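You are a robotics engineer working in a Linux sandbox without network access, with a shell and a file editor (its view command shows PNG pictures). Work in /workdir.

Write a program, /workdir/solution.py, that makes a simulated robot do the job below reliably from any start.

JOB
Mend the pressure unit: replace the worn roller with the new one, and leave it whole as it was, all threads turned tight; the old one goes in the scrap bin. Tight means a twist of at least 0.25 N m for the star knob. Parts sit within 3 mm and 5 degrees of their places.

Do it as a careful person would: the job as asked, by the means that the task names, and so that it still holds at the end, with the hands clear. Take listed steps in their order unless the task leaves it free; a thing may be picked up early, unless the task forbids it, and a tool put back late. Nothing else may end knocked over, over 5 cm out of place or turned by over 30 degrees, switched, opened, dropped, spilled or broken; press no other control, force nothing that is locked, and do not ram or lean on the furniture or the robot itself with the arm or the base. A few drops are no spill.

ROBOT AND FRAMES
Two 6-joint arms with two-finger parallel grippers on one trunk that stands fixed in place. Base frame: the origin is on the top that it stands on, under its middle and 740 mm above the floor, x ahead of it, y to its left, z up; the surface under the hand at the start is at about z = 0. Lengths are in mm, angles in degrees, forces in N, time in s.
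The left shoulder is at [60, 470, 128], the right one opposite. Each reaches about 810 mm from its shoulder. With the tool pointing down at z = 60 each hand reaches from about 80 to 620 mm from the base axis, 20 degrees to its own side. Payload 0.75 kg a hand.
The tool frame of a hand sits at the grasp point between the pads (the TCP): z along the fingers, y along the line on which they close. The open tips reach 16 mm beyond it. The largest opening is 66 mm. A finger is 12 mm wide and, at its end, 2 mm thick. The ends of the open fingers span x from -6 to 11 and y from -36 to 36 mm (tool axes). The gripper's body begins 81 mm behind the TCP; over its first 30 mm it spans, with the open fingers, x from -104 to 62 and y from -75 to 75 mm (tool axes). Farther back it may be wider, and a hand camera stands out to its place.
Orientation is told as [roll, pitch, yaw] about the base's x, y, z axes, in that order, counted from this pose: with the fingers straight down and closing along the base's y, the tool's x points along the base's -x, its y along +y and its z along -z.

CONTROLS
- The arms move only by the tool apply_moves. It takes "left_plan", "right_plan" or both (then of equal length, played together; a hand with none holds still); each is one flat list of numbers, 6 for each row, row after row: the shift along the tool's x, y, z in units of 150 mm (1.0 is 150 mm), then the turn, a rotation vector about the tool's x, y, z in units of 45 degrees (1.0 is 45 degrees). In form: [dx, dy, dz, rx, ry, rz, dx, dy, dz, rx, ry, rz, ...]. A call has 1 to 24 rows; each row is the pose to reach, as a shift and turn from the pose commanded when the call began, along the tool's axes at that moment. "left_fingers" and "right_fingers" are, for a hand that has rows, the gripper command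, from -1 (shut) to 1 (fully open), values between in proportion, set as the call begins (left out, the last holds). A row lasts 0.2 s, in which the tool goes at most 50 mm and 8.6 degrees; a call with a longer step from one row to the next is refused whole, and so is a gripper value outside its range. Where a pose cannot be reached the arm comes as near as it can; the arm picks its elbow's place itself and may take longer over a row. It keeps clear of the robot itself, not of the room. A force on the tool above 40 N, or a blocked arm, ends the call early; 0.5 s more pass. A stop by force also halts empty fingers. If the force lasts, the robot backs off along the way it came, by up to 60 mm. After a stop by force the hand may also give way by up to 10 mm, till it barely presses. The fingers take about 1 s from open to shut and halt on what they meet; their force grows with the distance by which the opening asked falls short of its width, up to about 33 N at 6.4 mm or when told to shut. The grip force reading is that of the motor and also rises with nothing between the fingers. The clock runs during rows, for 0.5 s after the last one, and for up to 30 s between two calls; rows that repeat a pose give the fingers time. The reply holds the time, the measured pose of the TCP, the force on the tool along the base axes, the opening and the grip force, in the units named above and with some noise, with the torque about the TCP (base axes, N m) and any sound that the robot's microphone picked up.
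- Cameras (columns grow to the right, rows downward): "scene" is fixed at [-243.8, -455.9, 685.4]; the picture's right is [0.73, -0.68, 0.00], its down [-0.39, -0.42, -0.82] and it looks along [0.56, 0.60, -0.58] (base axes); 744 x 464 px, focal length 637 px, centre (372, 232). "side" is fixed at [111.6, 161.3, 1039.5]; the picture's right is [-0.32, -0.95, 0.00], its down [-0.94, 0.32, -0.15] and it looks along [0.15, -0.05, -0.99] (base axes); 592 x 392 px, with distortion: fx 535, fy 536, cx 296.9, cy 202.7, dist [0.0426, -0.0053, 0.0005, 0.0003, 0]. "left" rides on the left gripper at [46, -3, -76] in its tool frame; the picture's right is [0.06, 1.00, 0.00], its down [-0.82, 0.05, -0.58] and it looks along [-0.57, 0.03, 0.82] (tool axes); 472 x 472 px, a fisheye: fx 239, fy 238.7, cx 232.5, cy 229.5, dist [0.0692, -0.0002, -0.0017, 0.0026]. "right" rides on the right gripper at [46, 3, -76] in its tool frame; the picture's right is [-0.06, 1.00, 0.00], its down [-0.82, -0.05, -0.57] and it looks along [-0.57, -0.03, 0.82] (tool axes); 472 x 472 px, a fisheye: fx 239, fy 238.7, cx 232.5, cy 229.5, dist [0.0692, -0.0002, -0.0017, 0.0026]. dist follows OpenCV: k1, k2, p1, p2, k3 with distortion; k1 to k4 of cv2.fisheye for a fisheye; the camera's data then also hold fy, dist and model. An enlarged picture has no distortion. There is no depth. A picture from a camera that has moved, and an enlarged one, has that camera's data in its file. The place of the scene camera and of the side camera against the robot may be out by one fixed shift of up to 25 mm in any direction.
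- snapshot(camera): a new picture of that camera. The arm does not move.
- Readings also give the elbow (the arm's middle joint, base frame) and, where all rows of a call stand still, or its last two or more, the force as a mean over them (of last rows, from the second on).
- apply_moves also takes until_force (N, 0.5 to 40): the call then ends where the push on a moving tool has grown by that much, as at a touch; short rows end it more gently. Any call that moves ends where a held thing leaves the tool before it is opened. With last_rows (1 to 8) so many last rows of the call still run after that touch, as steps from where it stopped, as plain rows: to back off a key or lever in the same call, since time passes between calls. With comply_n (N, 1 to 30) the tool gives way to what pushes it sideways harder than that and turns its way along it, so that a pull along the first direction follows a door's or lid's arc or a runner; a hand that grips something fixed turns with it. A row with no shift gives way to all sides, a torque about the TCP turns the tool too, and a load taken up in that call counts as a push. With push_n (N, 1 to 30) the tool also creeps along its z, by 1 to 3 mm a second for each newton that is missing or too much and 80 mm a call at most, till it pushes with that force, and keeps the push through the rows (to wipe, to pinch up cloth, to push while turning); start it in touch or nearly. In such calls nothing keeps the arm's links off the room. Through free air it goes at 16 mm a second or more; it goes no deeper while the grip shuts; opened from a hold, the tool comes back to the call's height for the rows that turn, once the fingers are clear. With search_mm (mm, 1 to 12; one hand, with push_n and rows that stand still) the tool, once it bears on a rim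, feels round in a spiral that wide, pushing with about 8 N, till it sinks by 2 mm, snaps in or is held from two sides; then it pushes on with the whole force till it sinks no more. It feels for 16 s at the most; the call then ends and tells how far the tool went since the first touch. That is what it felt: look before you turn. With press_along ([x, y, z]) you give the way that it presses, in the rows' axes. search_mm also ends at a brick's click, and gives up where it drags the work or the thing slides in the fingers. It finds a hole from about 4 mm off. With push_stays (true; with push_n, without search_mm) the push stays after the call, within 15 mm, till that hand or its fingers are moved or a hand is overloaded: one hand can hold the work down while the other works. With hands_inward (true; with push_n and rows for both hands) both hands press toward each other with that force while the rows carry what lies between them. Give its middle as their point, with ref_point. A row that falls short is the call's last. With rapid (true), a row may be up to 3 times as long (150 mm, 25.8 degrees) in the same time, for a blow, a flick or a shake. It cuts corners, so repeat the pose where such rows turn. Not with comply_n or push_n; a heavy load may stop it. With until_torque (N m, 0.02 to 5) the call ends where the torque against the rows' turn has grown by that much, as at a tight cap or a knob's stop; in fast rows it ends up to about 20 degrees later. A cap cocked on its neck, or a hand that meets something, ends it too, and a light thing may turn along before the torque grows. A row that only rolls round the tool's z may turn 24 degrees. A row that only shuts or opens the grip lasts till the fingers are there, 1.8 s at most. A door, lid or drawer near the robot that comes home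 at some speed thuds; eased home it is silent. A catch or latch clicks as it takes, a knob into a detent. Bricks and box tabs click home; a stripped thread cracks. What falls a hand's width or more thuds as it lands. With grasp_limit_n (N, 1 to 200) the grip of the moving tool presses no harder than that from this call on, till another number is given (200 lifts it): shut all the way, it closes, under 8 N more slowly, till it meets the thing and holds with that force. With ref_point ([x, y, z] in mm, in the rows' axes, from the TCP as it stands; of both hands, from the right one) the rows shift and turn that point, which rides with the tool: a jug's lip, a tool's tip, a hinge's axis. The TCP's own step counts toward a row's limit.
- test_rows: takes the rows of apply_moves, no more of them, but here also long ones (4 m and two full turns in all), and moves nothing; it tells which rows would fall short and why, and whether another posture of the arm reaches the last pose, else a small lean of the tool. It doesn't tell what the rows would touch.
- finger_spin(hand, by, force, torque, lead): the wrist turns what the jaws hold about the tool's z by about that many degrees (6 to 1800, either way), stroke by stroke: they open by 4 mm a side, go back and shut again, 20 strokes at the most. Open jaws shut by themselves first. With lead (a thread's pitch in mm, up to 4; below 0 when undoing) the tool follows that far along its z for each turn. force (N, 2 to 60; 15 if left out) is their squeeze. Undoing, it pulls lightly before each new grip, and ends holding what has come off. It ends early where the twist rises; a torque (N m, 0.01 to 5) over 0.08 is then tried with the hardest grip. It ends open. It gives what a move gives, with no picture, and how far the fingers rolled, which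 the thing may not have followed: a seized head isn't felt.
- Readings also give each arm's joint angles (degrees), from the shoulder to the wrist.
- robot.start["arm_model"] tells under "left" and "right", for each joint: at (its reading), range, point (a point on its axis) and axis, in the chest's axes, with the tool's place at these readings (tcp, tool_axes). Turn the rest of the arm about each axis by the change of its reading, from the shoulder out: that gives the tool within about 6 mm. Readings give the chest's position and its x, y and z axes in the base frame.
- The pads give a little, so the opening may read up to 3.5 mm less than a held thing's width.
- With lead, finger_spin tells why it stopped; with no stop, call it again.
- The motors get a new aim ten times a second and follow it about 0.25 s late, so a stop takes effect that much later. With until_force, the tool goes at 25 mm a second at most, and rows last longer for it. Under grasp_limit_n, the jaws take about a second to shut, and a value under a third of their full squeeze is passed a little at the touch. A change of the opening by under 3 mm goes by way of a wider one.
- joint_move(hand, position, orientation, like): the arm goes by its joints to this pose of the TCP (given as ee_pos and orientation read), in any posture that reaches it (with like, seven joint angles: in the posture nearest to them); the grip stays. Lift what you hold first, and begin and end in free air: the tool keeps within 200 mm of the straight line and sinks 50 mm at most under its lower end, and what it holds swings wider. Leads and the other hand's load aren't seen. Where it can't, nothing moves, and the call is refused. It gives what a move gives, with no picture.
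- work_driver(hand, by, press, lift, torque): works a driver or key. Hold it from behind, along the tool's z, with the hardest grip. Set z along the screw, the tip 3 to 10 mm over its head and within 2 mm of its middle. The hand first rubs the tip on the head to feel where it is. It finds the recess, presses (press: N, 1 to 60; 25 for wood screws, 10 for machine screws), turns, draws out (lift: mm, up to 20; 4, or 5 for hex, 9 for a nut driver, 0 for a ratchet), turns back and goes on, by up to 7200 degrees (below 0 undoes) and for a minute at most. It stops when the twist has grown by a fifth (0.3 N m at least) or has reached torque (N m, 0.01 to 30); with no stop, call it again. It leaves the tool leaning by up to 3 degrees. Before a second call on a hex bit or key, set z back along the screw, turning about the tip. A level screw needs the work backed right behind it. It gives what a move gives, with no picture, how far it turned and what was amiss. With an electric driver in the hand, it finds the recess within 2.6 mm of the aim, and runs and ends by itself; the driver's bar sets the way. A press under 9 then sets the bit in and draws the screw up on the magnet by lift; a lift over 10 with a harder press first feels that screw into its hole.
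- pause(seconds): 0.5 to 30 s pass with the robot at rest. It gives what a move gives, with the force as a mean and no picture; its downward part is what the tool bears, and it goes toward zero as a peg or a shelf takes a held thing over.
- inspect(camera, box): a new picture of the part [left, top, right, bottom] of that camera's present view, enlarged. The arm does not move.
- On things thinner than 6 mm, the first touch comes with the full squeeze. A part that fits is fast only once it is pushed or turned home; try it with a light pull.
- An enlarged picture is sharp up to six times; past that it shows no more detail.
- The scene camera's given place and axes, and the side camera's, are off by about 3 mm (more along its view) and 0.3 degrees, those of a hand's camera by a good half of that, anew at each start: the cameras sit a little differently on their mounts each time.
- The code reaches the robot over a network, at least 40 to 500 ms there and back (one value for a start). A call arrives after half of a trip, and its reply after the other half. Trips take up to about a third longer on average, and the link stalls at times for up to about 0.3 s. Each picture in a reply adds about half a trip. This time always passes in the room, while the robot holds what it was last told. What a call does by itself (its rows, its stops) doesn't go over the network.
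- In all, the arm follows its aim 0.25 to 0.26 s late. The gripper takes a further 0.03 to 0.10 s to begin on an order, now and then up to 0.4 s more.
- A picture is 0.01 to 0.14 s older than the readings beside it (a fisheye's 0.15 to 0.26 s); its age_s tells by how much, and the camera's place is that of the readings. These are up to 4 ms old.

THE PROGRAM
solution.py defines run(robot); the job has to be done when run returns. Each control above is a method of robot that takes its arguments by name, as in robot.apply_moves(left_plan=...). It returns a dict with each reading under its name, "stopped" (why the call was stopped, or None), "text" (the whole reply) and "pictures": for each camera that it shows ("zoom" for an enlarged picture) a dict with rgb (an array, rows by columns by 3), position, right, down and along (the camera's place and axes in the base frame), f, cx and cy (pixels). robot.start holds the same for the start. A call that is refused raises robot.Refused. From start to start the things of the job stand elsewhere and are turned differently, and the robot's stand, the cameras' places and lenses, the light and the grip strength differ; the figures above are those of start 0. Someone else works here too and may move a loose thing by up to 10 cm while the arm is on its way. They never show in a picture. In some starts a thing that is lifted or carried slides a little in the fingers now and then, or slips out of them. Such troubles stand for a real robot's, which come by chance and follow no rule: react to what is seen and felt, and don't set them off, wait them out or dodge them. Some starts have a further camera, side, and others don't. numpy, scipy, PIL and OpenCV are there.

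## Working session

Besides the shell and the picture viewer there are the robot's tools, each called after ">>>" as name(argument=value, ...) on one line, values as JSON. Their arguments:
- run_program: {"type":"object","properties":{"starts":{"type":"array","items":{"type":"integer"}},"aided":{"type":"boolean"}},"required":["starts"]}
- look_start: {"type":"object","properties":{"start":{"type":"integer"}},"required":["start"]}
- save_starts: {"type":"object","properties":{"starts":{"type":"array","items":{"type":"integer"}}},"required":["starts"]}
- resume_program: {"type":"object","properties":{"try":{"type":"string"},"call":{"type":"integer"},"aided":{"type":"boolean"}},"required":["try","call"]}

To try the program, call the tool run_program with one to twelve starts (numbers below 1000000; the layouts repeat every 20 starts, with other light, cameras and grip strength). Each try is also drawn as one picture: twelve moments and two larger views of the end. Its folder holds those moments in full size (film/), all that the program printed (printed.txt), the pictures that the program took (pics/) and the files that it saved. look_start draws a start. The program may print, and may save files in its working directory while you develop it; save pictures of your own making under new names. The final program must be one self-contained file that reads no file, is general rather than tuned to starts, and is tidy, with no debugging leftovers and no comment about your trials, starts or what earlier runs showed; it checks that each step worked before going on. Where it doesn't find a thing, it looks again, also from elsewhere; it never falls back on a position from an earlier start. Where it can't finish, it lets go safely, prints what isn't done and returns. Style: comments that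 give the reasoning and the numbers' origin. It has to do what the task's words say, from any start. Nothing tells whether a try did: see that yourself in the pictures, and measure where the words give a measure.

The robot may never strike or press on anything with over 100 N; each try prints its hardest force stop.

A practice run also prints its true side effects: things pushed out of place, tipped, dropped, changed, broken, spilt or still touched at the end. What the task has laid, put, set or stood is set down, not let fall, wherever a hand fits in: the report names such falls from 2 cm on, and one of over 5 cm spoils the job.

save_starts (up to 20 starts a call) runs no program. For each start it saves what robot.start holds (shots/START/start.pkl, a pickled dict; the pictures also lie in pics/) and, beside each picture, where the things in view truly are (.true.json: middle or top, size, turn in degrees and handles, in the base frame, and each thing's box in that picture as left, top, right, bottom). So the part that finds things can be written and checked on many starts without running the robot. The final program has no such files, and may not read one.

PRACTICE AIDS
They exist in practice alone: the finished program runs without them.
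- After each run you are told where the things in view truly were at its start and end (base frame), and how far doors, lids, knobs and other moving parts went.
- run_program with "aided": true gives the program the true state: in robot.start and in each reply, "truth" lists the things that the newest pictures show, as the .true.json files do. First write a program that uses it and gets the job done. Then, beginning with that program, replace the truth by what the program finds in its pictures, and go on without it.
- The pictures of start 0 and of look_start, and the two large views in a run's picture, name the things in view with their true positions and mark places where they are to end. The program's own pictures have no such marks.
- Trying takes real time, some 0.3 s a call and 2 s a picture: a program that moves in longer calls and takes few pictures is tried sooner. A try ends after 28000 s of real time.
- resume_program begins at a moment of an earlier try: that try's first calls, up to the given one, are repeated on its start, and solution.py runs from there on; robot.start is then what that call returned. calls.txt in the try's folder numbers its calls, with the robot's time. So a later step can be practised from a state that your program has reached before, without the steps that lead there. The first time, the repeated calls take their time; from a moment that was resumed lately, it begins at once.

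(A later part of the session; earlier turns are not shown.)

```bash
cd /workdir; wc -l src/*.py; cat src/10_geom.py src/20_view.py
```

```text
  119 src/10_geom.py
  221 src/20_view.py
  222 src/25_parts.py
  324 src/30_arm.py
  619 src/40_job.py
 1505 total
"""Replace the worn roller of the pressure unit.

The unit is a base with two pins and a threaded post. A roller runs on each pin, a bridge plate
lies over the pins, and a star knob on the post clamps it. The knob and the plate are laid on
the table, the rollers are exchanged, and the plate and the knob go back on.

The arms' readings are out by millimetres and degrees, far more than the parts' play. So all is
measured with the hand cameras: the unit's bolt heads tell the arms' errors, and a part's outline
tells where it lies, or how it sits in the fingers. Lengths are in mm, angles in degrees.
"""
import contextlib
import itertools

import cv2
import numpy as np
from numpy.linalg import inv, norm
from scipy import ndimage
from scipy.optimize import least_squares
from scipy.spatial.transform import Rotation

# The unit's sizes, measured on enlarged pictures. Its frame lies on the table under the post,
# with x toward the roller that is to be replaced.
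BASE_HALF, BASE_TOP = np.array([100.0, 48.0]), 24.0
BOLTS, BOLT_D = np.array([[x, y, 27.0] for x in (-87, 87) for y in (-35, 35)]), 11.0
PIN_X, PIN_TOP, PIN_FLAT_D = 45.0, 83.0, 9.0
STUD_TOP, PITCH = 92.0, 1.25        # the stud is an M8
TIGHT = 0.45    # N m: the 0.25 asked for, and five times the noise of the twist's reading
ROLLER_R, ROLLER_H, ROLLER_SEAT = 28.0, 45.0, 28.0
PLATE_HALF, PLATE_SEAT = np.array([64.0, 15.0, 5.0]), 74.0
KNOB_H, KNOB_SEAT = 25.0, 84.0
KNOB_WIDTHS = 36.0, 42.0            # over its flats and over its lobes
BIN_HALF, BIN_FLOOR = np.array([68.5, 76.5, 25.0]), 4.0

# The hand, from the robot's description and its own camera's view of the fingers.
OPEN_GAP = 66.0
WRIST_END = 168.0                   # the last joint goes to 175 either way
PADS = np.array([3.0, 0.0, 8.0])    # the middle of the pads, in the tool's axes
DOWN = np.diag([-1.0, 1.0, -1.0])   # the tool's axes at orientation [0, 0, 0]
UP = np.array([0.0, 0.0, 1.0])


class Stuck(Exception):
    """A step has failed for good; the text says why."""


class Retry(Exception):
    """Something has slipped, moved or jammed; lost is what has to be found anew before going on."""

    def __init__(self, text, lost=None):
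        super().__init__(text)
        self.lost = lost


# ---------------------------------------------------------------- poses (4 x 4)

def turn(vector):
    """Rotation matrix of a rotation vector."""
    return cv2.Rodrigues(np.radians(np.asarray(vector, float)))[0]


def turn_of(matrix):
    """Rotation vector of a rotation matrix or a pose."""
    return Rotation.from_matrix(matrix[:3, :3]).as_rotvec(degrees=True)


def pose(position=(0, 0, 0), axes=np.eye(3)):
    T = np.eye(4)
    T[:3, :3], T[:3, 3] = axes, position
    return T


def turned(x=0.0, y=0.0, z=0.0):
    return pose(axes=turn([x, y, z]))


def upright(xy, z, yaw=0.0):
    return pose([xy[0], xy[1], z], turn([0, 0, yaw]))


def yaw_of(T):
    return np.degrees(np.arctan2(T[1, 0], T[0, 0]))


def lean_of(T):
    """Angle between a pose's z axis and the vertical, whichever way it points."""
    return np.degrees(np.arccos(np.minimum(np.abs(T[..., 2, 2]), 1)))


def wrap(angle, period=360.0):
    return (angle + period / 2) % period - period / 2


def carry(T, points):
    return np.asarray(points, float) @ T[:3, :3].T + T[:3, 3]


def nudged(T, step):
    """T shifted by step[:3] and turned about its own origin by step[3:], in the outer axes."""
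    return pose(T[:3, 3] + step[:3], turn(step[3:]) @ T[:3, :3])


def step_to(A, B):
    """The step for which nudged(A, step) is B."""
    return np.r_[B[:3, 3] - A[:3, 3], turn_of(B[:3, :3] @ A[:3, :3].T)]


def raised(T, height):
    return pose(UP * height) @ T


def unit_vector(v):
    return v / np.maximum(norm(v, axis=-1, keepdims=True), 1e-9)


def ramp(value, zero, one):
    """A soft threshold: 0 at the value zero, 1 at the value one."""
    return np.clip((value - zero) / (one - zero), 0, 1)


# ---------------------------------------------------------------- pictures

class View:
    """A hand camera's picture, with the tool's true pose, the camera's mount on it and the opening."""

    def __init__(self, picture, tool, mount, gap, table=(128.0, 128.0, 128.0)):
        self.picture, self.tool, self.mount, self.gap = picture, tool, mount, gap
        self.rgb = picture["rgb"].astype(np.float32)
        self.grey = self.rgb.mean(2)
        self.clear = self._clear_of_fingers()
        # Shade changes the light but not the tint: the logarithms of red / green and blue / green.
        soft = cv2.GaussianBlur(self.rgb, (0, 0), 0.8)
        self.tint, table_tint = (np.log((c[..., ::2] + 8) / (c[..., 1:2] + 8)) for c in (soft, np.array(table)))
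        self.off_table = self.tint - table_tint
        self.light = soft.mean(2) / np.mean(table)

    @property
    def camera(self):
        return self.tool @ self.mount

    def pixels(self, points):
        """Where points of the room appear (cv2.fisheye's model)."""
        pic, P = self.picture, carry(inv(self.camera), points)
        off_axis = np.maximum(np.hypot(P[..., 0], P[..., 1]), 1e-9)
        angle = np.arctan2(off_axis, P[..., 2])
        scale = angle * np.polyval(np.r_[pic["dist"][3::-1], 1], angle ** 2) / off_axis
        return np.stack([pic["f"] * P[..., 0] * scale + pic["cx"],
                         pic["fy"] * P[..., 1] * scale + pic["cy"]], -1)

    def _clear_of_fingers(self):
        """1 where the picture shows the room: not the fingers, not the lens's black corners."""
        pic = self.picture
        clear = np.zeros(self.grey.shape, np.uint8)
        cv2.circle(clear, (round(pic["cx"]), round(pic["cy"])), round(1.13 * pic["f"]), 1, -1)      # 60 degrees
        # A finger is a wedge from its tip to its root, on a slide; both are taken a little too large.
        along = np.linspace(0, 1, 12)[:, None, None]
        tip = np.array([[-2, 0, 16], [9, 0, 16], [9, 3, 16], [-2, 3, 16]])
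        root = np.array([[-17, 0, -75], [27, 0, -75], [27, 40, -75], [-17, 40, -75]])
        slide = np.array([[x, y, z] for x in (-17, 22) for y in (20, 45, 70) for z in (-42, -75)])
        for side in (-1, 1):
            for body in ((tip + along * (root - tip)).reshape(-1, 3), slide):
                body = (body + [0, self.gap / 2, 0]) * [1, side, 1]
                hull = cv2.convexHull(self.pixels(carry(self.tool, body)).astype(np.float32))
                cv2.fillConvexPoly(clear, hull.round().astype(np.int32), 0)
        return cv2.erode(clear, np.ones((5, 5), np.uint8), borderValue=0).astype(np.float32)

    @staticmethod
    def sample(image, pixels):
        """The image's values at a 2-D array of pixel positions, 0 outside it."""
        where = np.clip(pixels, -9, 9999).astype(np.float32)
        return cv2.remap(image.astype(np.float32), where, None, cv2.INTER_LINEAR)

    def flat(self, image, grid):
        """The image's values at a grid of room points, and which of them are in view."""
        pixels = self.pixels(grid)
        return self.sample(image, pixels), self.sample(self.clear, pixels) > 0.99

    def across(self, points, ways):
        """Pixels of points on edges that run along ways, and the edges' normals in the picture."""
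        at = self.pixels(points)
        tangent = unit_vector(self.pixels(points + 0.1 * ways) - at)
        return at, np.c_[-tangent[:, 1], tangent[:, 0]]


def search_lines(at, normals, reach):
    """Pixel positions across each edge, four to a pixel, up to reach px either way."""
    return at[:, None] + normals[:, None] * np.arange(-reach, reach + 0.01, 0.25)[:, None]


def slope_along(samples):
    """Change for each pixel along search lines, smoothed over about a pixel against the grain."""
    return 4 * ndimage.gaussian_filter1d(samples, 3, axis=1, order=1)


def grid_at(centre, half, z, cell):
    """Points of a level square: rows run along x, columns along y."""
    half = np.broadcast_to(half, 2)
    x, y = (np.arange(-h, h + cell / 2, cell) + c for h, c in zip(half, centre))
    return np.stack(np.broadcast_arrays(x[:, None], y[None, :], float(z)), -1)


def blobs(mask, least):
    """The mask's patches of at least so many cells, the largest first."""
    labels, count = ndimage.label(mask)
    sizes = np.bincount(labels.ravel(), minlength=count + 1)
    return [labels == i for i in np.argsort(-sizes) if i and sizes[i] >= least]


def hulls(mask, gap):
    """Convex hulls of the mask's patches; those under twice gap cells apart count as one."""
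    groups = [np.argwhere(group & mask)[:, ::-1] for group in blobs(ndimage.distance_transform_edt(~mask) <= gap, 1)]
    return [cv2.fillConvexPoly(np.zeros(mask.shape, np.uint8), cv2.convexHull(cells.astype(np.int32)), 1) > 0
            for cells in groups if len(cells)]


# How much each pixel looks like a thing, from 0 to 1. The limits lie between the things' tints,
# with room for the cameras' colour casts of about 0.07.

def red(view):
    return ramp(view.tint[..., 0], 0.3, 0.6) * ramp(view.tint[..., 1], -0.7, -0.4)


def blue(view):
    return ramp(view.tint[..., 1] - view.tint[..., 0], 0.2, 0.5)


def yellow(view):
    return ramp(view.tint[..., 1], -0.45, -0.8) * ramp(view.tint[..., 0], -0.1, 0.1)


def brown(view):
    """Redder than the table, which a shadow isn't, but neither the new roller's red nor the bright bin."""
    redder = view.off_table[..., 0]
    return ramp(redder, 0.02, 0.16) * ramp(redder, 0.7, 0.5) * (1 - yellow(view) * ramp(view.light, 0.3, 0.55))


def black(view):
    """Glossy black: dark and at most as warm as the table that it mirrors, or with a dim, bluer sheen."""
    cooler = view.off_table[..., 1] - view.off_table[..., 0]
    sheen = ramp(cooler, 0.1, 0.25) * ramp(view.light, 1.1, 0.8)
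    dark = ramp(np.log(view.light + 0.01), 0.0, -1.4)
    hueless = ramp(cooler, -0.35, 0.1) * ramp(view.tint[..., 0], -0.4, -0.2)     # not blue or green either
    return hueless * np.maximum(dark, sheen)


def black_and_brass(view):
    """The knob with its brass hub, which shows once it has tipped over."""
    head = black(view)
    hub = ramp(view.off_table[..., 1], -0.08, -0.25) * ndimage.maximum_filter(head > 0.7, 25)
    return ndimage.grey_closing(np.maximum(head, hub), 5)


def table_colour(view):
    """The table's colour as this camera shows it: that of the commonest tint on the table's plane."""
    grid = grid_at((250, 0), (200, 500), 0, 15)
    colours, seen = view.flat(view.rgb, grid)
    tints = view.flat(view.tint, grid)[0][seen]
    alike = norm(tints[:, None] - tints, axis=-1) < 0.05
    return colours[seen][alike[alike.sum(1).argmax()]].mean(0)


def fit_mount(picture, tool, gap):
    """The camera's true place on the hand, from the dark, open fingers' edges in its picture, or None."""
    axes = np.c_[picture["right"], picture["down"], picture["along"]]
    given = inv(tool) @ pose(picture["position"], Rotation.from_matrix(axes).as_matrix())
    # A finger's tip, lower edge and back, from its pad's face: both ends, and how many points to use.
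    outline = [((7.4, 0, 16), (-0.6, 0, 16), 8), ((-1.9, 0, 14), (-8.5, 0, -25), 14),
               ((15.9, 16, -20), (8.7, 3, 14), 14)]
    points, ways = [], []
    for side in (-1, 1):
        for a, b, count in outline:
            a, b = ((np.array(end) + [0, gap / 2, 0]) * [1, side, 1] for end in (a, b))
            points += list(np.linspace(a, b, count))
            ways += [side * unit_vector(b - a)] * count
    points, ways = np.array(points), np.array(ways)
    view = View(picture, pose(), given, gap)
    spread = np.array([3, 3, 3, 0.2, 0.2, 0.2])     # how far the description says the mount may be off
    step = np.zeros(6)
    for reach in (16, 12, 8, 5, 3):
        at, normal = view.across(points, ways)
        line = search_lines(at, normal, reach + 2)
        rise = slope_along(view.sample(view.grey ** (0.5 if reach > 3 else 1), line))[:, 8:-8]
        found = line[np.arange(len(line)), rise.argmax(1) + 8]

        def misses(step):
            view.mount = nudged(given, step)
            return np.r_[((view.pixels(points) - found) * normal).sum(1), 0.4 * step / spread]

        step = least_squares(misses, step, loss="cauchy", f_scale=reach / 5, x_scale=spread).x
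        on_edges = np.mean(np.abs(misses(step)) < 1)
    return view.mount if on_edges > 0.7 else None


def find_spot(view, centre, diameter, bright, reach):
    """Pixel of the middle of a dark (or bright) round spot within reach mm of centre, or None."""
    cell = 0.4
    grid = grid_at(centre, reach + diameter, centre[2], cell)
    rgb, seen = view.flat(view.rgb, grid)
    level = np.log(rgb[..., 0] + 15) * (1 if bright else -1)    # red, in which the blue plate is darkest
    size = round(1.5 * diameter / cell) | 1
    rise = cv2.morphologyEx(level, cv2.MORPH_TOPHAT, np.ones((size, size), np.uint8))
    area = np.pi * (diameter / 2 / cell) ** 2
    best = None
    for blob in blobs((rise > 0.4) & seen, 0.4 * area):
        away = ndimage.distance_transform_edt(~blob) * cell
        ring, core = (away > 0.8) & (away < 2.0), ndimage.binary_erosion(blob, iterations=4)
        if not core.any() or not seen[away < 2].all():
            continue
        # Weigh by the half-way grey, which blur doesn't shift; then ask for a lone, round disc of that size.
        inside, outside = np.median(rgb[core, 0]), np.median(rgb[ring, 0])
        share = (rgb[..., 0] - outside) / (inside - outside + 1e-6)
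        weight = np.clip((share - 0.3) / 0.4, 0, 1) * (away < 1.2)
        if not 0.7 < weight.sum() / area < 1.6 or np.mean(share[ring] > 0.5) > 0.03:
            continue
        axes = np.linalg.eigvalsh(np.cov(grid[..., :2].reshape(-1, 2).T, aweights=weight.ravel()))
        middle = np.average(grid.reshape(-1, 3), 0, weight.ravel())
        solid = weight.sum() * cell ** 2 / (4 * np.pi * np.sqrt(axes.prod()))
        off = norm(middle - centre)
        if axes[1] < 2 * axes[0] and solid > 0.93 and off < reach and (best is None or off < best[0]):
            best = off, middle
    return None if best is None else view.pixels(best[1])


def guess_units(view):
    """Rough poses of the assembled unit, from the plate's blue halves; the darker roller is the worn one."""
    cell = 2.0
    grid = grid_at(view.camera[:2, 3], 330, KNOB_SEAT, cell)
    likeness, seen = view.flat(blue(view), grid)
    halves = blobs((likeness > 0.7) & seen, 400 / cell ** 2)[:6]
    guesses = []
    for a, b in itertools.combinations_with_replacement(halves, 2):
        middle, sides, angle = cv2.minAreaRect(grid[a | b][:, :2].astype(np.float32))
        if 110 < max(sides) < 150 and 22 < min(sides) < 45:
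            yaw = angle + 90 * (sides[0] < sides[1])
            rims = [[[s * PIN_X + x, y, ROLLER_SEAT + ROLLER_H] for x in (-6, 0, 6) for y in (-22, 22)]
                    for s in (1, -1)]
            ahead, behind = view.flat(view.rgb, carry(upright(middle, 0, yaw), rims))[0].mean((1, 2))
            guesses.append(upright(middle, 0, yaw if ahead < behind else yaw + 180))
    return guesses
```

```bash
cd /workdir; cat src/25_parts.py
```

```text
# ---------------------------------------------------------------- parts

# A true outline has 0.7 to 1 of its length on edges, a wrong one mostly under a half.
GOOD_FIT, SURE_FIT = 0.6, 0.8
ON_TABLE = np.array([15, 15, 3, 1.5, 1.5, 20.0])    # how far a standing part may be from a guess
ON_PIN = np.array([5, 5, 4, 3, 3, 15.0])            # one on the unit
IN_HAND = np.array([5, 1, 6, 2, 8, 4.0])            # and a held one, in the tool's axes


def lathe(profile, count=72):
    """Rings of a round body from (radius, height of its six lobes, z), bottom to top."""
    angle = np.linspace(0, 2 * np.pi, count, endpoint=False)[:, None]
    return np.array([(r + lobe * np.cos(6 * angle)) * np.c_[np.cos(angle), np.sin(angle), 0 * angle] + UP * z
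                     for r, lobe, z in profile])


def block(half):
    """Rings of a box, with a point every 3 mm or so."""
    corners = np.array([[1, -1, 0], [1, 1, 0], [-1, 1, 0], [-1, -1, 0], [1, -1, 0]]) * half
    ring = np.concatenate([np.linspace(a, b, round(norm(b - a) / 3), endpoint=False)
                           for a, b in zip(corners, corners[1:])])
    return np.array([ring * scale + UP * z * half[2] for scale, z in ((0, -1), (1, -1), (1, 0), (1, 1), (0, 1))])


class Part:
    """A loose thing, and where it was seen last. Its frame lies in its middle, z along its bore.

    twins are the turns that leave it looking the same, rests the poses in which it can lie on the
    table (the proper one first), grip the tool's place on it, and width what the fingers then hold.
    """

    def __init__(self, name, rings, colour, twins, rests, grip=(0, 0, 0), width=0.0):
        self.name, self.rings, self.colour, self.width = name, rings, colour, width
        self.twins, self.rests, self.grip = np.array(twins), rests, turned(z=180) @ pose(grip, DOWN)
        self.tipped_colour, self.pose = colour, None
        after = np.roll(rings, -1, 1)
        self.faces = np.stack([rings[:-1], after[:-1], after[1:], rings[1:]], 2)
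        self.normals = np.cross(after[1:] - rings[:-1], rings[1:] - after[:-1])
        self.radius = norm(rings[..., :2], axis=-1).max()

    def twin_near(self, T, other):
        """Of the poses that look like T, the one turned most like other."""
        twins = T @ self.twins
        return twins[(twins[:, :3, :3] * other[:3, :3]).sum((1, 2)).argmax()]

    def facing(self, view, T):
        eye = carry(inv(T), view.camera[:3, 3])
        return ((eye - self.faces.mean(2)) * self.normals).sum(-1) > 0

    def cover(self, view, T):
        """The pixels that the part covers at pose T."""
        mask = np.zeros(view.grey.shape, np.uint8)
        for face in (16 * view.pixels(carry(T, self.faces[self.facing(view, T)]))).round().astype(np.int32):
            cv2.fillConvexPoly(mask, face, 1, shift=4)
        return mask

    def outline(self, view, T):
        """Points of the part on its outline, their outward normals in the picture, and the share in view.

        An edge is on the outline if just one of its two faces is turned to the camera
        and no other piece of the part lies behind it.
        """
        front, rings = self.facing(view, T).astype(int), self.rings
        points, ways = [], []
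        for a, b, sign in ((rings[1:-1], np.roll(rings, -1, 1)[1:-1], front[1:] - front[:-1]),
                           (rings[:-1], rings[1:], np.roll(front, 1, 1) - front)):
            points.append((a + b)[sign != 0] / 2)
            ways.append((unit_vector(b - a) * sign[..., None])[sign != 0])
        points, ways = np.concatenate(points), np.concatenate(ways)
        at, normals = view.across(carry(T, points), ways @ T[:3, :3].T)
        outer = view.sample(self.cover(view, T), (at + 2.5 * normals)[None])[0] < 0.5
        keep = outer & (view.sample(view.clear, at[None])[0] > 0.99)
        return points[keep], normals[keep], keep.sum() / max(outer.sum(), 1)

    def fit(self, view, guess, spread, frame=None, reach=10):
        """Move the outline onto the part's edges, which lie within reach px in the picture.

        spread tells how far the guess may be off, along and about the axes of frame.
        Gives the pose and the share of the outline in view that lies within a pixel of such an edge.
        """
        frame = pose(guess[:3, 3]) if frame is None else frame
        likeness, colour = (self.tipped_colour if lean_of(guess) > 30 else self.colour)(view), np.sqrt(view.rgb)

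        def posed(z):
            return frame @ nudged(pose(), z * spread) @ inv(frame) @ guess

        z, share = np.zeros(6), 0.0
        for reach in (reach, reach, reach / 2, 3, 2):
            points, normals, in_view = self.outline(view, posed(z))
            if in_view < 0.25:
                return guess, 0.0
            # The steepest change of colour places an edge; it counts if the part's own colour
            # lies 2 px (9 samples) inside it and not outside.
            line = search_lines(view.pixels(carry(posed(z), points)), normals, reach + 3)
            steep = norm(slope_along(view.sample(colour, line)), axis=-1) * view.sample(view.clear, line)
            like = ndimage.uniform_filter1d(view.sample(likeness, line), 5, axis=1)
            score = steep[:, 12:-12] * (like[:, 3:-21] - like[:, 21:-3])
            used = score.max(1) > 0.08
            found = line[np.arange(len(line)), score.argmax(1) + 12][used]

            def misses(z):
                off = ((view.pixels(carry(posed(z), points[used])) - found) * normals[used]).sum(1)
                return np.r_[off / (1 + (3 * off / reach) ** 2) ** 0.4, 2 * z]     # strays count little

            fit = least_squares(misses, z, method="lm", xtol=1e-3)
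            z, share = fit.x, np.sum(np.abs(fit.fun[:-6]) < 0.63) / len(points)
        return posed(z), share

    def search(self, view, others):
        """The part's pose wherever and however it lies on the table in this view, or None.

        Patches of its colour and size are compared with its outline in each pose of rest. The
        drawings on the leaflet fail this: cast onto the table, they have another size and shape.
        """
        cell, level = 2.0, self.rests[0][2, 3]
        grid = grid_at(view.camera[:2, 3], 330, level, cell)
        likeness, seen = view.flat(self.tipped_colour(view) * (others == 0), grid)
        bare = view.flat(Table.bare(view), grid)[0]
        area = cv2.contourArea(self.rings[len(self.rings) // 2, :, :2].astype(np.float32)) / cell ** 2
        seen &= norm(grid - view.camera[:3, 3], axis=-1) < 2 * (view.camera[2, 3] - level)      # rays over 30 degrees
        mask = ndimage.binary_opening((likeness > 0.5) & seen)      # without the thin fringes of other things
        found = [(0.0, None)]
        for blob in [blob for blob in hulls(mask, 5) if 0.5 * area < blob.sum() < 4 * area][:8]:
            middle, around = grid[blob].mean(0), ndimage.distance_transform_edt(~blob) * cell
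            if likeness[blob].mean() < 0.3 or bare[(around > 6) & (around < 16)].mean() < 0.25:
                continue
            near = np.ix_((around < 40).any(1), (around < 40).any(0))
            for rest in self.rests:
                guesses = []
                for yaw in range(0, 360, 15):
                    guess = upright(middle, 0, yaw) @ rest
                    if any(np.allclose(self.twin_near(guess, T)[:3, :3], T[:3, :3], atol=0.01) for _, T in guesses):
                        continue
                    for _ in range(2):
                        cover = (view.flat(self.cover(view, guess), grid[near])[0] > 0.5) & seen[near]
                        guess = pose(middle - grid[near][cover].mean(0)) @ guess if cover.any() else guess
                    guesses.append(((cover & blob[near]).sum() / (cover | blob[near]).sum(), guess))
                for overlap, guess in sorted(guesses, key=lambda pair: -pair[0])[:3]:
                    T, share = self.fit(view, guess, ON_TABLE) if overlap > 0.6 else (guess, 0)
                    # A wrong height counts against it, and so does a short outline, which fits much.
                    share -= 0.02 * abs(T[2, 3] - rest[2, 3]) + 0.4 * max(0.8 - self.outline(view, T)[2], 0)
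                    if share > GOOD_FIT:    # from afar the poses look alike, and the proper one is the likeliest
                        doubt = 0 if rest is self.rests[0] else norm(middle - view.camera[:3, 3]) / 1200
                        found.append((share - doubt, T))
        return max(found, key=lambda pair: pair[0])[1]


def make_parts():
    """Knob, plate, worn roller, new roller and bin; the shapes are fitted to close pictures."""
    def spins(step):
        return [turned(z=angle) for angle in range(0, 360, step)]

    def either_end(twins):
        return twins + [twin @ turned(x=180) for twin in twins]

    # The knob is held on the wrist's axis, its tips 4.5 mm above the hub's end. Tipped over, it lies
    # on its hub and two lobes (50 degrees), on its rim or on its top.
    star = [(0, 0, -12.5), (9, 0, -12.5), (9, 0, -2.7), (18, 2, -2.7), (18.9, 2.05, -1.7),
            (18.9, 2.05, 4), (18.9, 2.05, 10), (17, 2, 12), (0, 0, 12.5)]
    rests = [raised(turned(x=tip), z) for tip, z in ((0, 12.5), (50, 15), (90, 18.2), (180, 12.5))]
    knob = Part("star knob", lathe(star), black, spins(60), rests, (0, 0, 8), KNOB_WIDTHS)
    knob.tipped_colour = black_and_brass
    # On the plate the tips (16 mm past the TCP) stay 1.5 mm above its underside, so that it can be laid down.
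    plate = Part("bridge plate", block(PLATE_HALF), blue, either_end(spins(180)), [raised(pose(), 5)],
                 (PADS[0], 0, 12.5), 2 * PLATE_HALF[1])
    tyre = lathe([(0, 0, -22.5), (26.5, 0, -21.5), *((ROLLER_R, 0, z) for z in range(-20, 21, 5)),
                  (26.5, 0, 21.5), (0, 0, 22.5)])
    rests = [raised(pose(), ROLLER_H / 2), raised(turned(x=90), ROLLER_R)]
    worn, new = (Part(name, tyre, colour, either_end(spins(5)), rests, (PADS[0], 0, 6), 2 * ROLLER_R)
                 for name, colour in (("worn roller", brown), ("new roller", red)))
    return knob, plate, worn, new, Part("scrap bin", block(BIN_HALF), yellow, spins(180), [raised(pose(), 25)])


class Table:
    """How high things may stand on the table: where a camera sees bare table, its ray is free."""

    CELL = 5.0
    LEVELS = (200, 150, 110, 90, 70, 50, 30, 15, 0)

    def __init__(self):
        self.grid = grid_at((300, 0), (450, 600), 0, self.CELL)
        self.seen = np.full(self.grid.shape[:2], 300.0)     # what is unseen may be as tall as the leaflet

    def cells(self, points):
        index = np.rint((points[..., :2] - self.grid[0, 0, :2]) / self.CELL).astype(int)
        return tuple(np.clip(index[..., k], 0, self.seen.shape[k] - 1) for k in (0, 1))

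    def distance(self, point):
        return norm(self.grid[..., :2] - point[:2], axis=-1)

    @staticmethod
    def bare(view):
        """Wide stretches of the table's colour; the leaflet's drawings hold small ones."""
        like = (norm(view.off_table, axis=-1) < 0.09) & (view.light > 0.5) & (view.light < 1.6)
        like = cv2.morphologyEx(cv2.medianBlur(like.astype(np.uint8), 5), cv2.MORPH_OPEN, np.ones((7, 7), np.uint8))
        return sum(blobs(like, 9000), np.zeros(like.shape))

    def add(self, view):
        bare, eye = self.bare(view), view.camera[:3, 3]
        for level in self.LEVELS:
            free, seen = view.flat(bare, self.grid + UP * level)
            steep = self.distance(eye) < 1.7 * (eye[2] - level)     # flatter rays than 30 degrees are vague
            self.seen[(free > 0.99) & seen & steep & (self.seen > level)] = level

    def footprint(self, points):
        mask = np.zeros(self.seen.shape, np.uint8)
        hull = cv2.convexHull(np.stack(self.cells(points.reshape(-1, 3))[::-1], -1).astype(np.int32))
        return cv2.fillConvexPoly(mask, hull, 1) > 0

    def heights(self, solids, without=()):
        """The heights seen, with known solids (point sets) put in and others left out."""
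        heights = self.seen.copy()
        for points in without:
            heights[ndimage.binary_dilation(self.footprint(points), iterations=3)] = 0
        for points in solids:
            near = ndimage.binary_dilation(self.footprint(points), iterations=2)
            heights[near] = np.minimum(heights[near], points[..., 2].max())
        for points in solids:
            heights = np.maximum(heights, self.footprint(points) * points[..., 2].max())
        return heights
```

```bash
cd /workdir; cat src/30_arm.py
```

```text
# ---------------------------------------------------------------- arms

JOINTS = [0, 1, 3, 4, 5, 6]     # of the seven angles told, the third is a dummy
REACH = 570.0   # shoulder to wrist, of 606: with a straighter elbow its friction alone reads as 40 N


class Arm:
    """One arm, moved in true coordinates.

    Three poses are kept apart: aim is what was commanded, read what the motors tell, and tool where
    the hand truly is. The soft joints stop short of their aim, so each command leads its goal.
    """

    def __init__(self, robot, side):
        self.robot, self.side = robot, side
        model = robot.start["arm_model"][side]
        chest = np.array(robot.start["chest position"], float)
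        self.zero = np.array(model["at"])[JOINTS]
        self.limits = np.array(model["range"])[JOINTS]
        self.pivots = np.array(model["point"])[JOINTS] + chest
        self.axes = unit_vector(np.array(model["axis"])[JOINTS])
        self.rest = pose(model["tcp"] + chest, Rotation.from_matrix(np.array(model["tool_axes"]).T).as_matrix())
        self.shoulder = self.pivots[1]
        self.wrist = np.r_[carry(inv(self.rest), self.pivots[4]), 1]
        self.error = np.zeros(9)            # true less read: six joint angles and a shift
        # The lead of each joint, running down and up: its friction and sag over its stiffness.
        # These are first values; they are learnt on while moving, apart for each load.
        self.leads = {None: np.array([[-0.22, -2.1, -0.9, -0.25, -0.3, -0.3], [0.22, -0.2, 0.05, 0.25, 0.3, 0.3]])}
        self.q = self.zero
        self.take(robot.start)
        self.aim = self.read
        self.mount = self.table_colour = None
        self.part = self.held = None        # what it holds, and that part's pose in the tool's frame
        self.drag = {1: -8.0, -1: 5.0}      # the vertical force read in free air, going up and going down

    def chain(self, q):
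        """The tool's pose at joint angles q, and its Jacobian (mm and degrees for a degree)."""
        T, pivots, axes = pose(), [], []
        for pivot, axis, angle in zip(self.pivots, self.axes, q - self.zero):
            pivots.append(carry(T, pivot))
            axes.append(T[:3, :3] @ axis)
            R = turn(axis * angle)
            T = T @ pose(pivot - R @ pivot, R)
        T = T @ self.rest
        return T, np.c_[np.radians(np.cross(axes, T[:3, 3] - pivots)), axes].T

    def solve(self, T, q):
        """The joint angles near q at which the model gives pose T, by damped Newton steps."""
        for _ in range(40):
            now, jacobian = self.chain(q)
            miss = step_to(now, T)
            if norm(miss) < 0.005:
                break
            change = np.linalg.solve(jacobian.T @ jacobian + 1e-3 * np.eye(6), jacobian.T @ miss)
            q = q + change * min(1, 20 / np.abs(change).max())
        return q

    def true_pose(self, error, q):
        return pose(error[6:]) @ self.chain(q + error[:6])[0]

    @property
    def tool(self):
        return self.true_pose(self.error, self.q)

    def angles_for(self, T, near):
        """What the joints read when the tool truly is at T."""
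        return self.solve(pose(-self.error[6:]) @ T, near + self.error[:6]) - self.error[:6]

    def take(self, reply):
        """Note a reply's readings. The pose is told more finely than the angles, so they are solved from it."""
        def get(name):
            return reply[f"{self.side}_{name}"]

        axes = Rotation.from_euler("xyz", get("orientation"), degrees=True).as_matrix() @ DOWN
        self.read, self.angles = pose(get("ee_pos"), axes), np.array(get("joint angles"), float)
        self.q = self.solve(self.read, self.angles[JOINTS])
        self.gap, self.force, self.twist = get("finger_gap"), get("contact_force"), get("wrist_torque")[2]

    def reset_aim(self):
        """Rows count from the commanded pose, which is never told: an absolute move makes it known."""
        aim = self.chain(self.q + self.lead(self.q).mean(0))[0]
        orientation = Rotation.from_matrix(aim[:3, :3] @ DOWN).as_euler("xyz", degrees=True)
        with contextlib.suppress(self.robot.Refused):       # then the leads take up the difference
            self.take(self.robot.joint_move(hand=self.side, position=aim[:3, 3].tolist(),
                                            orientation=orientation.tolist(), like=self.angles.tolist()))
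            self.aim = aim

    def send(self, aims, gap=None):
        """Command a series of poses; raises Retry if the robot stops them or the load is lost."""
        options = {} if gap is None else {self.side + "_fingers": 2 * gap / OPEN_GAP - 1}
        short = []
        for a, b in zip([self.aim, *aims], aims):       # a row may go 50 mm and turn 8.6 degrees, or roll 24
            step = step_to(a, b)
            rolls = norm(np.cross(step[3:], a[:3, 2])) < 0.05 and norm(step[:3]) < 0.15
            count = int(max(norm(step[:3]) / 48, norm(step[3:]) / (23 if rolls else 8.3))) + 1
            short += [nudged(a, step * (i + 1) / count) for i in range(count)]
        for first in range(0, len(short), 24):
            batch = short[first:first + 24]
            rows = [np.r_[row[:3, 3] / 150, turn_of(row) / 45] for row in inv(self.aim) @ batch]
            reply = self.take(self.robot.apply_moves(**{self.side + "_plan": np.ravel(rows).tolist()}, **options))
            self.aim = batch[-1]
            if reply["stopped"]:
                self.aim = self.read        # a stop makes the measured pose the commanded one
                raise Retry(reply["stopped"])
            if self.part and not self.holds(self.part):
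                raise Retry(f"the {self.part.name} has slipped out")

    def holds(self, part):
        """Whether the opening is the part's width, less the 3.5 mm by which the pads may give."""
        return np.min(part.width) - 5 < self.gap < np.max(part.width) + 2

    def lead(self, q):
        """The leads at joint angles q: the shoulder's grow by a degree for 170 or 500 mm of reach."""
        lead = self.leads.setdefault(self.part, self.leads[None].copy()).copy()
        lead[:, 1] -= (norm(self.chain(q)[0][:2, 3] - self.shoulder[:2]) - 420) / np.array([170, 500])
        return lead

    def play(self, path, ways, hold=2, gain=0.0):
        """Run through joint angles; ways tells for each row which way each joint runs (-1, 0, 1).

        The last row is held for hold more, and gain times what it then falls short is learnt.
        """
        aims = [self.chain(q + (self.lead(q) * [1 - way, 1 + way]).mean(0))[0] for q, way in zip(path, ways)]
        self.send(aims + aims[-1:] * hold)
        way = ways[-1]      # sag shifts both leads, so the other way's gets half of the lesson
        self.leads[self.part] += gain * np.clip(path[-1] - self.q, -0.8, 0.8) * np.abs(way) * [3 - way, 3 + way] / 4

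    def stretch(self, poses):
        """Distance from the shoulder to the wrist at these tool poses."""
        return norm((poses @ self.wrist)[..., :3] - self.shoulder, axis=-1)

    def bearing(self, point):
        return np.degrees(np.arctan2(*(point[:2] - self.shoulder[:2])[::-1]))

    def posture(self, T):
        """The joint angles for a pose, elbow up, or None if it is near a joint's end."""
        bearing = self.bearing(T[:3, 3])
        q = self.angles_for(T, np.array([-bearing, 25, 80, 0, 70, wrap(yaw_of(T) + 180 - bearing)]))
        q[5] = wrap(q[5])
        inside = (q > self.limits[:, 0] + 5).all() and (q < self.limits[:, 1] - 5).all()
        return q if inside and q[4] > 15 and self.stretch(T) < REACH + 15 else None

    def move(self, goal, pace=30.0, gain=0.4):
        """Go straight to a pose, pace mm a row."""
        start, end = self.tool, self.posture(goal)
        if end is None:
            end = self.angles_for(goal, self.q)
        # The last joint can't pass its end, so its turn is kept apart from the shortest way round.
        roll = np.eye(6)[5] * (end - self.q)
        step = step_to(start, self.true_pose(self.error, end - roll))
        count = int(np.ceil(max(norm(step[:3]) / pace, (norm(step[3:] - start[:3, 2] * roll[5])) / 7.0, 1)))
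        path, ways, q, way, last = [], [], self.q, np.zeros(6), self.q
        for share in [*np.arange(1, count) / count, 1 - 0.3 / count, 1][count == 1:]:     # the last row is gentle
            q = self.angles_for(nudged(start, step * share), q)
            path.append(q + roll * share)
            moved = np.abs(path[-1] - last) > 0.08
            way, last = np.where(moved, np.sign(path[-1] - last), way), np.where(moved, path[-1], last)
            ways.append(way)
        self.play(path, ways, gain=gain)
        if abs(step[2]) > 8 + 3 * norm(step[:2]):
            self.drag[np.sign(step[2])] = self.force[2]

    def push(self, goal, step, force):
        """Go up or down to a pose in short steps. True if something resists by more than force N.

        Each step starts from where the tool is, so that it stays on its line however far it trails.
        Against a stop the arm is a spring of about 4 N/mm: a step of 2 mm adds 8 N.
        """
        way = np.sign(goal[2, 3] - self.tool[2, 3])
        for _ in range(8 + int(3 * abs(goal[2, 3] - self.tool[2, 3]) / step)):
            left = way * (goal[2, 3] - self.tool[2, 3])
            if left < step / 2:
                return False
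            self.move(raised(goal, way * (step - left)), gain=np.array([0.2, 0.8, 0.3, 0.2, 0.2, 0.2]))
            if way * (self.drag[way] - self.force[2]) > force:
                break
        return True

    def rub(self):
        """Rub to and fro, pressing lightly. True if the load sinks: its bore has found the pin."""
        start = self.tool
        for k, radius in enumerate(np.linspace(0.7, 1.6, 8)):       # a growing star, as wide as the arm scatters
            self.move(pose(turn([0, 0, 144 * k]) @ [radius, 0, -1.5]) @ start, gain=0)
            if self.tool[2, 3] < start[2, 3] - 1.5:
                return True
        return False

    def roll(self, angle, rise=0.0):
        """Turn the last joint alone, which keeps the tool on its axis; the shoulder adds the rise."""
        change = np.array([0, rise / self.chain(self.q)[1][2, 1], 0, 0, 0, angle])
        shares = np.linspace(0, 1, int(np.ceil(abs(angle) / 20)) + 1)
        self.play([self.q + change * share for share in shares], [np.sign(change)] * len(shares))

    def relax(self):
        """Stop pressing on whatever the hand touches."""
        self.play([self.q], [np.zeros(6)], 0)

    def settle(self, goal, point=pose(), within=(0.7, 0.7, 1.5, 0.7, 0.7, 0.7), tries=12):
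        """Bring a frame that rides on the tool (point) to a pose, as near as within tells for each axis.

        A joint that is set moving sticks again somewhere near its goal, so each correction
        uses only the joints that mend more than they scatter.
        """
        within = np.array(within)
        scatter = np.array([0.08, 0.12, 0.18, 0.18, 0.2, 0.15])     # degrees, a part of each joint's friction band
        for _ in range(tries):
            now = self.tool @ point
            miss = step_to(now, goal) / within
            if max(norm(miss[:2]), *np.abs(miss[2:])) < 1:
                return True
            if np.abs(miss * within).max() > 5:
                self.move(goal @ inv(point), pace=8)
                continue
            jacobian = np.array([step_to(now, self.true_pose(self.error, self.q + 0.01 * np.eye(6)[j]) @ point)
                                 for j in range(6)]).T * 100 / within[:, None]
            best = None
            for used in itertools.product((0, 1), repeat=6):
                if any(used):
                    change = np.linalg.lstsq(jacobian * used, miss, rcond=None)[0] * used
                    cost = norm(jacobian @ change - miss) ** 2 + 0.3 * norm(jacobian * used * scatter) ** 2
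                    if best is None or cost < best[0]:
                        best = cost, change
            self.play([self.q + best[1]], [np.sign(best[1])], hold=1, gain=0.3)
        return False

    def fingers(self, gap):
        self.send([self.aim] * 2, gap)

    def look(self):
        picture = self.robot.snapshot(camera=self.side)["pictures"][self.side]
        return View(picture, self.tool, self.mount, self.gap, self.table_colour)


class Survey:
    """Kalman filter over the unit's place (x, y, yaw) and both arms' reading errors.

    It is fed with the unit's marks as the hand cameras see them: four bolt heads and two pin ends.
    """

    def __init__(self, arms):
        self.arms = arms
        self.place = np.zeros(3)
        self.cov = np.zeros((21, 21))
        for arm in arms:        # by the description, a hand is some millimetres and 2 to 6 degrees off
            part = self.part(arm)
            self.cov[part, part] = self.spread(arm, 5.0, 3.0) + np.diag([0.1] * 6 + [1.5] * 3) ** 2
        self.seen_from = {}

    def part(self, arm):
        """Where this arm's errors are in the filter's state."""
        first = 3 + 9 * self.arms.index(arm)
        return slice(first, first + 9)

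    @staticmethod
    def spread(arm, mm, degrees):
        """Covariance of joint errors that put the tool off by about so much."""
        jacobian = arm.chain(arm.q)[1] / np.repeat([mm, degrees], 3)[:, None]
        cov = np.zeros((9, 9))
        cov[:6, :6] = inv(jacobian.T @ jacobian + np.eye(6) / (2 * degrees) ** 2)
        return cov

    @property
    def unit(self):
        return upright(self.place[:2], 0, self.place[2])

    def find_unit(self, arm, view, guesses):
        """Try rough poses of the unit, whose place is taken as unknown. True if one shows four marks."""
        for guess in guesses:
            before = self.place
            self.place = np.r_[guess[:2, 3], yaw_of(guess)]
            self.cov[:3], self.cov[:, :3] = 0, 0
            self.cov[:3, :3] = np.diag([100.0, 100.0, 30.0]) ** 2
            if self.update(arm, view, pins=True, reach=14, least=4):
                return True
            self.place = before
        return False

    def lock(self, arm, view):
        """Update from a view of the assembled unit by a hand that may lean 9 degrees from its reading."""
        for tilt in sorted(itertools.product(range(-9, 10, 3), repeat=2), key=norm):
            view.tool = arm.tool @ turned(*tilt)
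            if self.update(arm, view, pins=True, reach=14, least=4):
                return True
        return False

    def update(self, arm, view, pins, reach, least, loose=False):
        """Use the marks found within reach mm of where they should be. False unless least of them agree."""
        marks = [(bolt, BOLT_D, False) for bolt in BOLTS]
        if pins:
            marks += [(np.array([x, 0, PIN_TOP]), PIN_FLAT_D, True) for x in (-PIN_X, PIN_X)]
        found = [(mark, find_spot(view, carry(self.unit, mark), size, bright, reach)) for mark, size, bright in marks]
        found = [pair for pair in found if pair[1] is not None]
        part = self.part(arm)
        cov = self.cov.copy()
        if loose:       # the unit only stands on the table, and a hand may have shifted it
            cov[:3, :3] += np.diag([3.0, 3.0, 2.0]) ** 2
        travel = norm(arm.q - self.seen_from.get(arm.side, arm.q))      # the errors change with the posture
        cov[part, part] += self.spread(arm, 0.3, 0.05) * min(1 + travel / 5, 10)
        before = np.r_[self.place, self.arms[0].error, self.arms[1].error]
        root = np.linalg.cholesky(cov + 1e-9 * np.eye(21))
        while len(found) >= least:
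            points, pixels = (np.array(column) for column in zip(*found))

            def misses(z):
                state = before + root @ z
                view.tool = arm.true_pose(state[part], arm.q)
                expected = view.pixels(carry(upright(state[:2], 0, state[2]), points))
                return np.r_[(expected - pixels).ravel() / 0.3, z]      # a spot's middle is good to 0.3 px

            fit = least_squares(misses, np.zeros(21), method="lm")
            off = norm(fit.fun[:-21].reshape(-1, 2), axis=1)
            if off.max() < 4 and norm(fit.x) < 8:       # in standard deviations; else the worst mark is false
                state = before + root @ fit.x
                self.cov = root @ inv(fit.jac.T @ fit.jac) @ root.T
                self.place = state[:3]
                for each in self.arms:
                    each.error = state[self.part(each)]
                self.seen_from[arm.side], view.tool = arm.q, arm.tool
                return True
            found.pop(int(off.argmax()))
        view.tool = arm.tool
        return False
```

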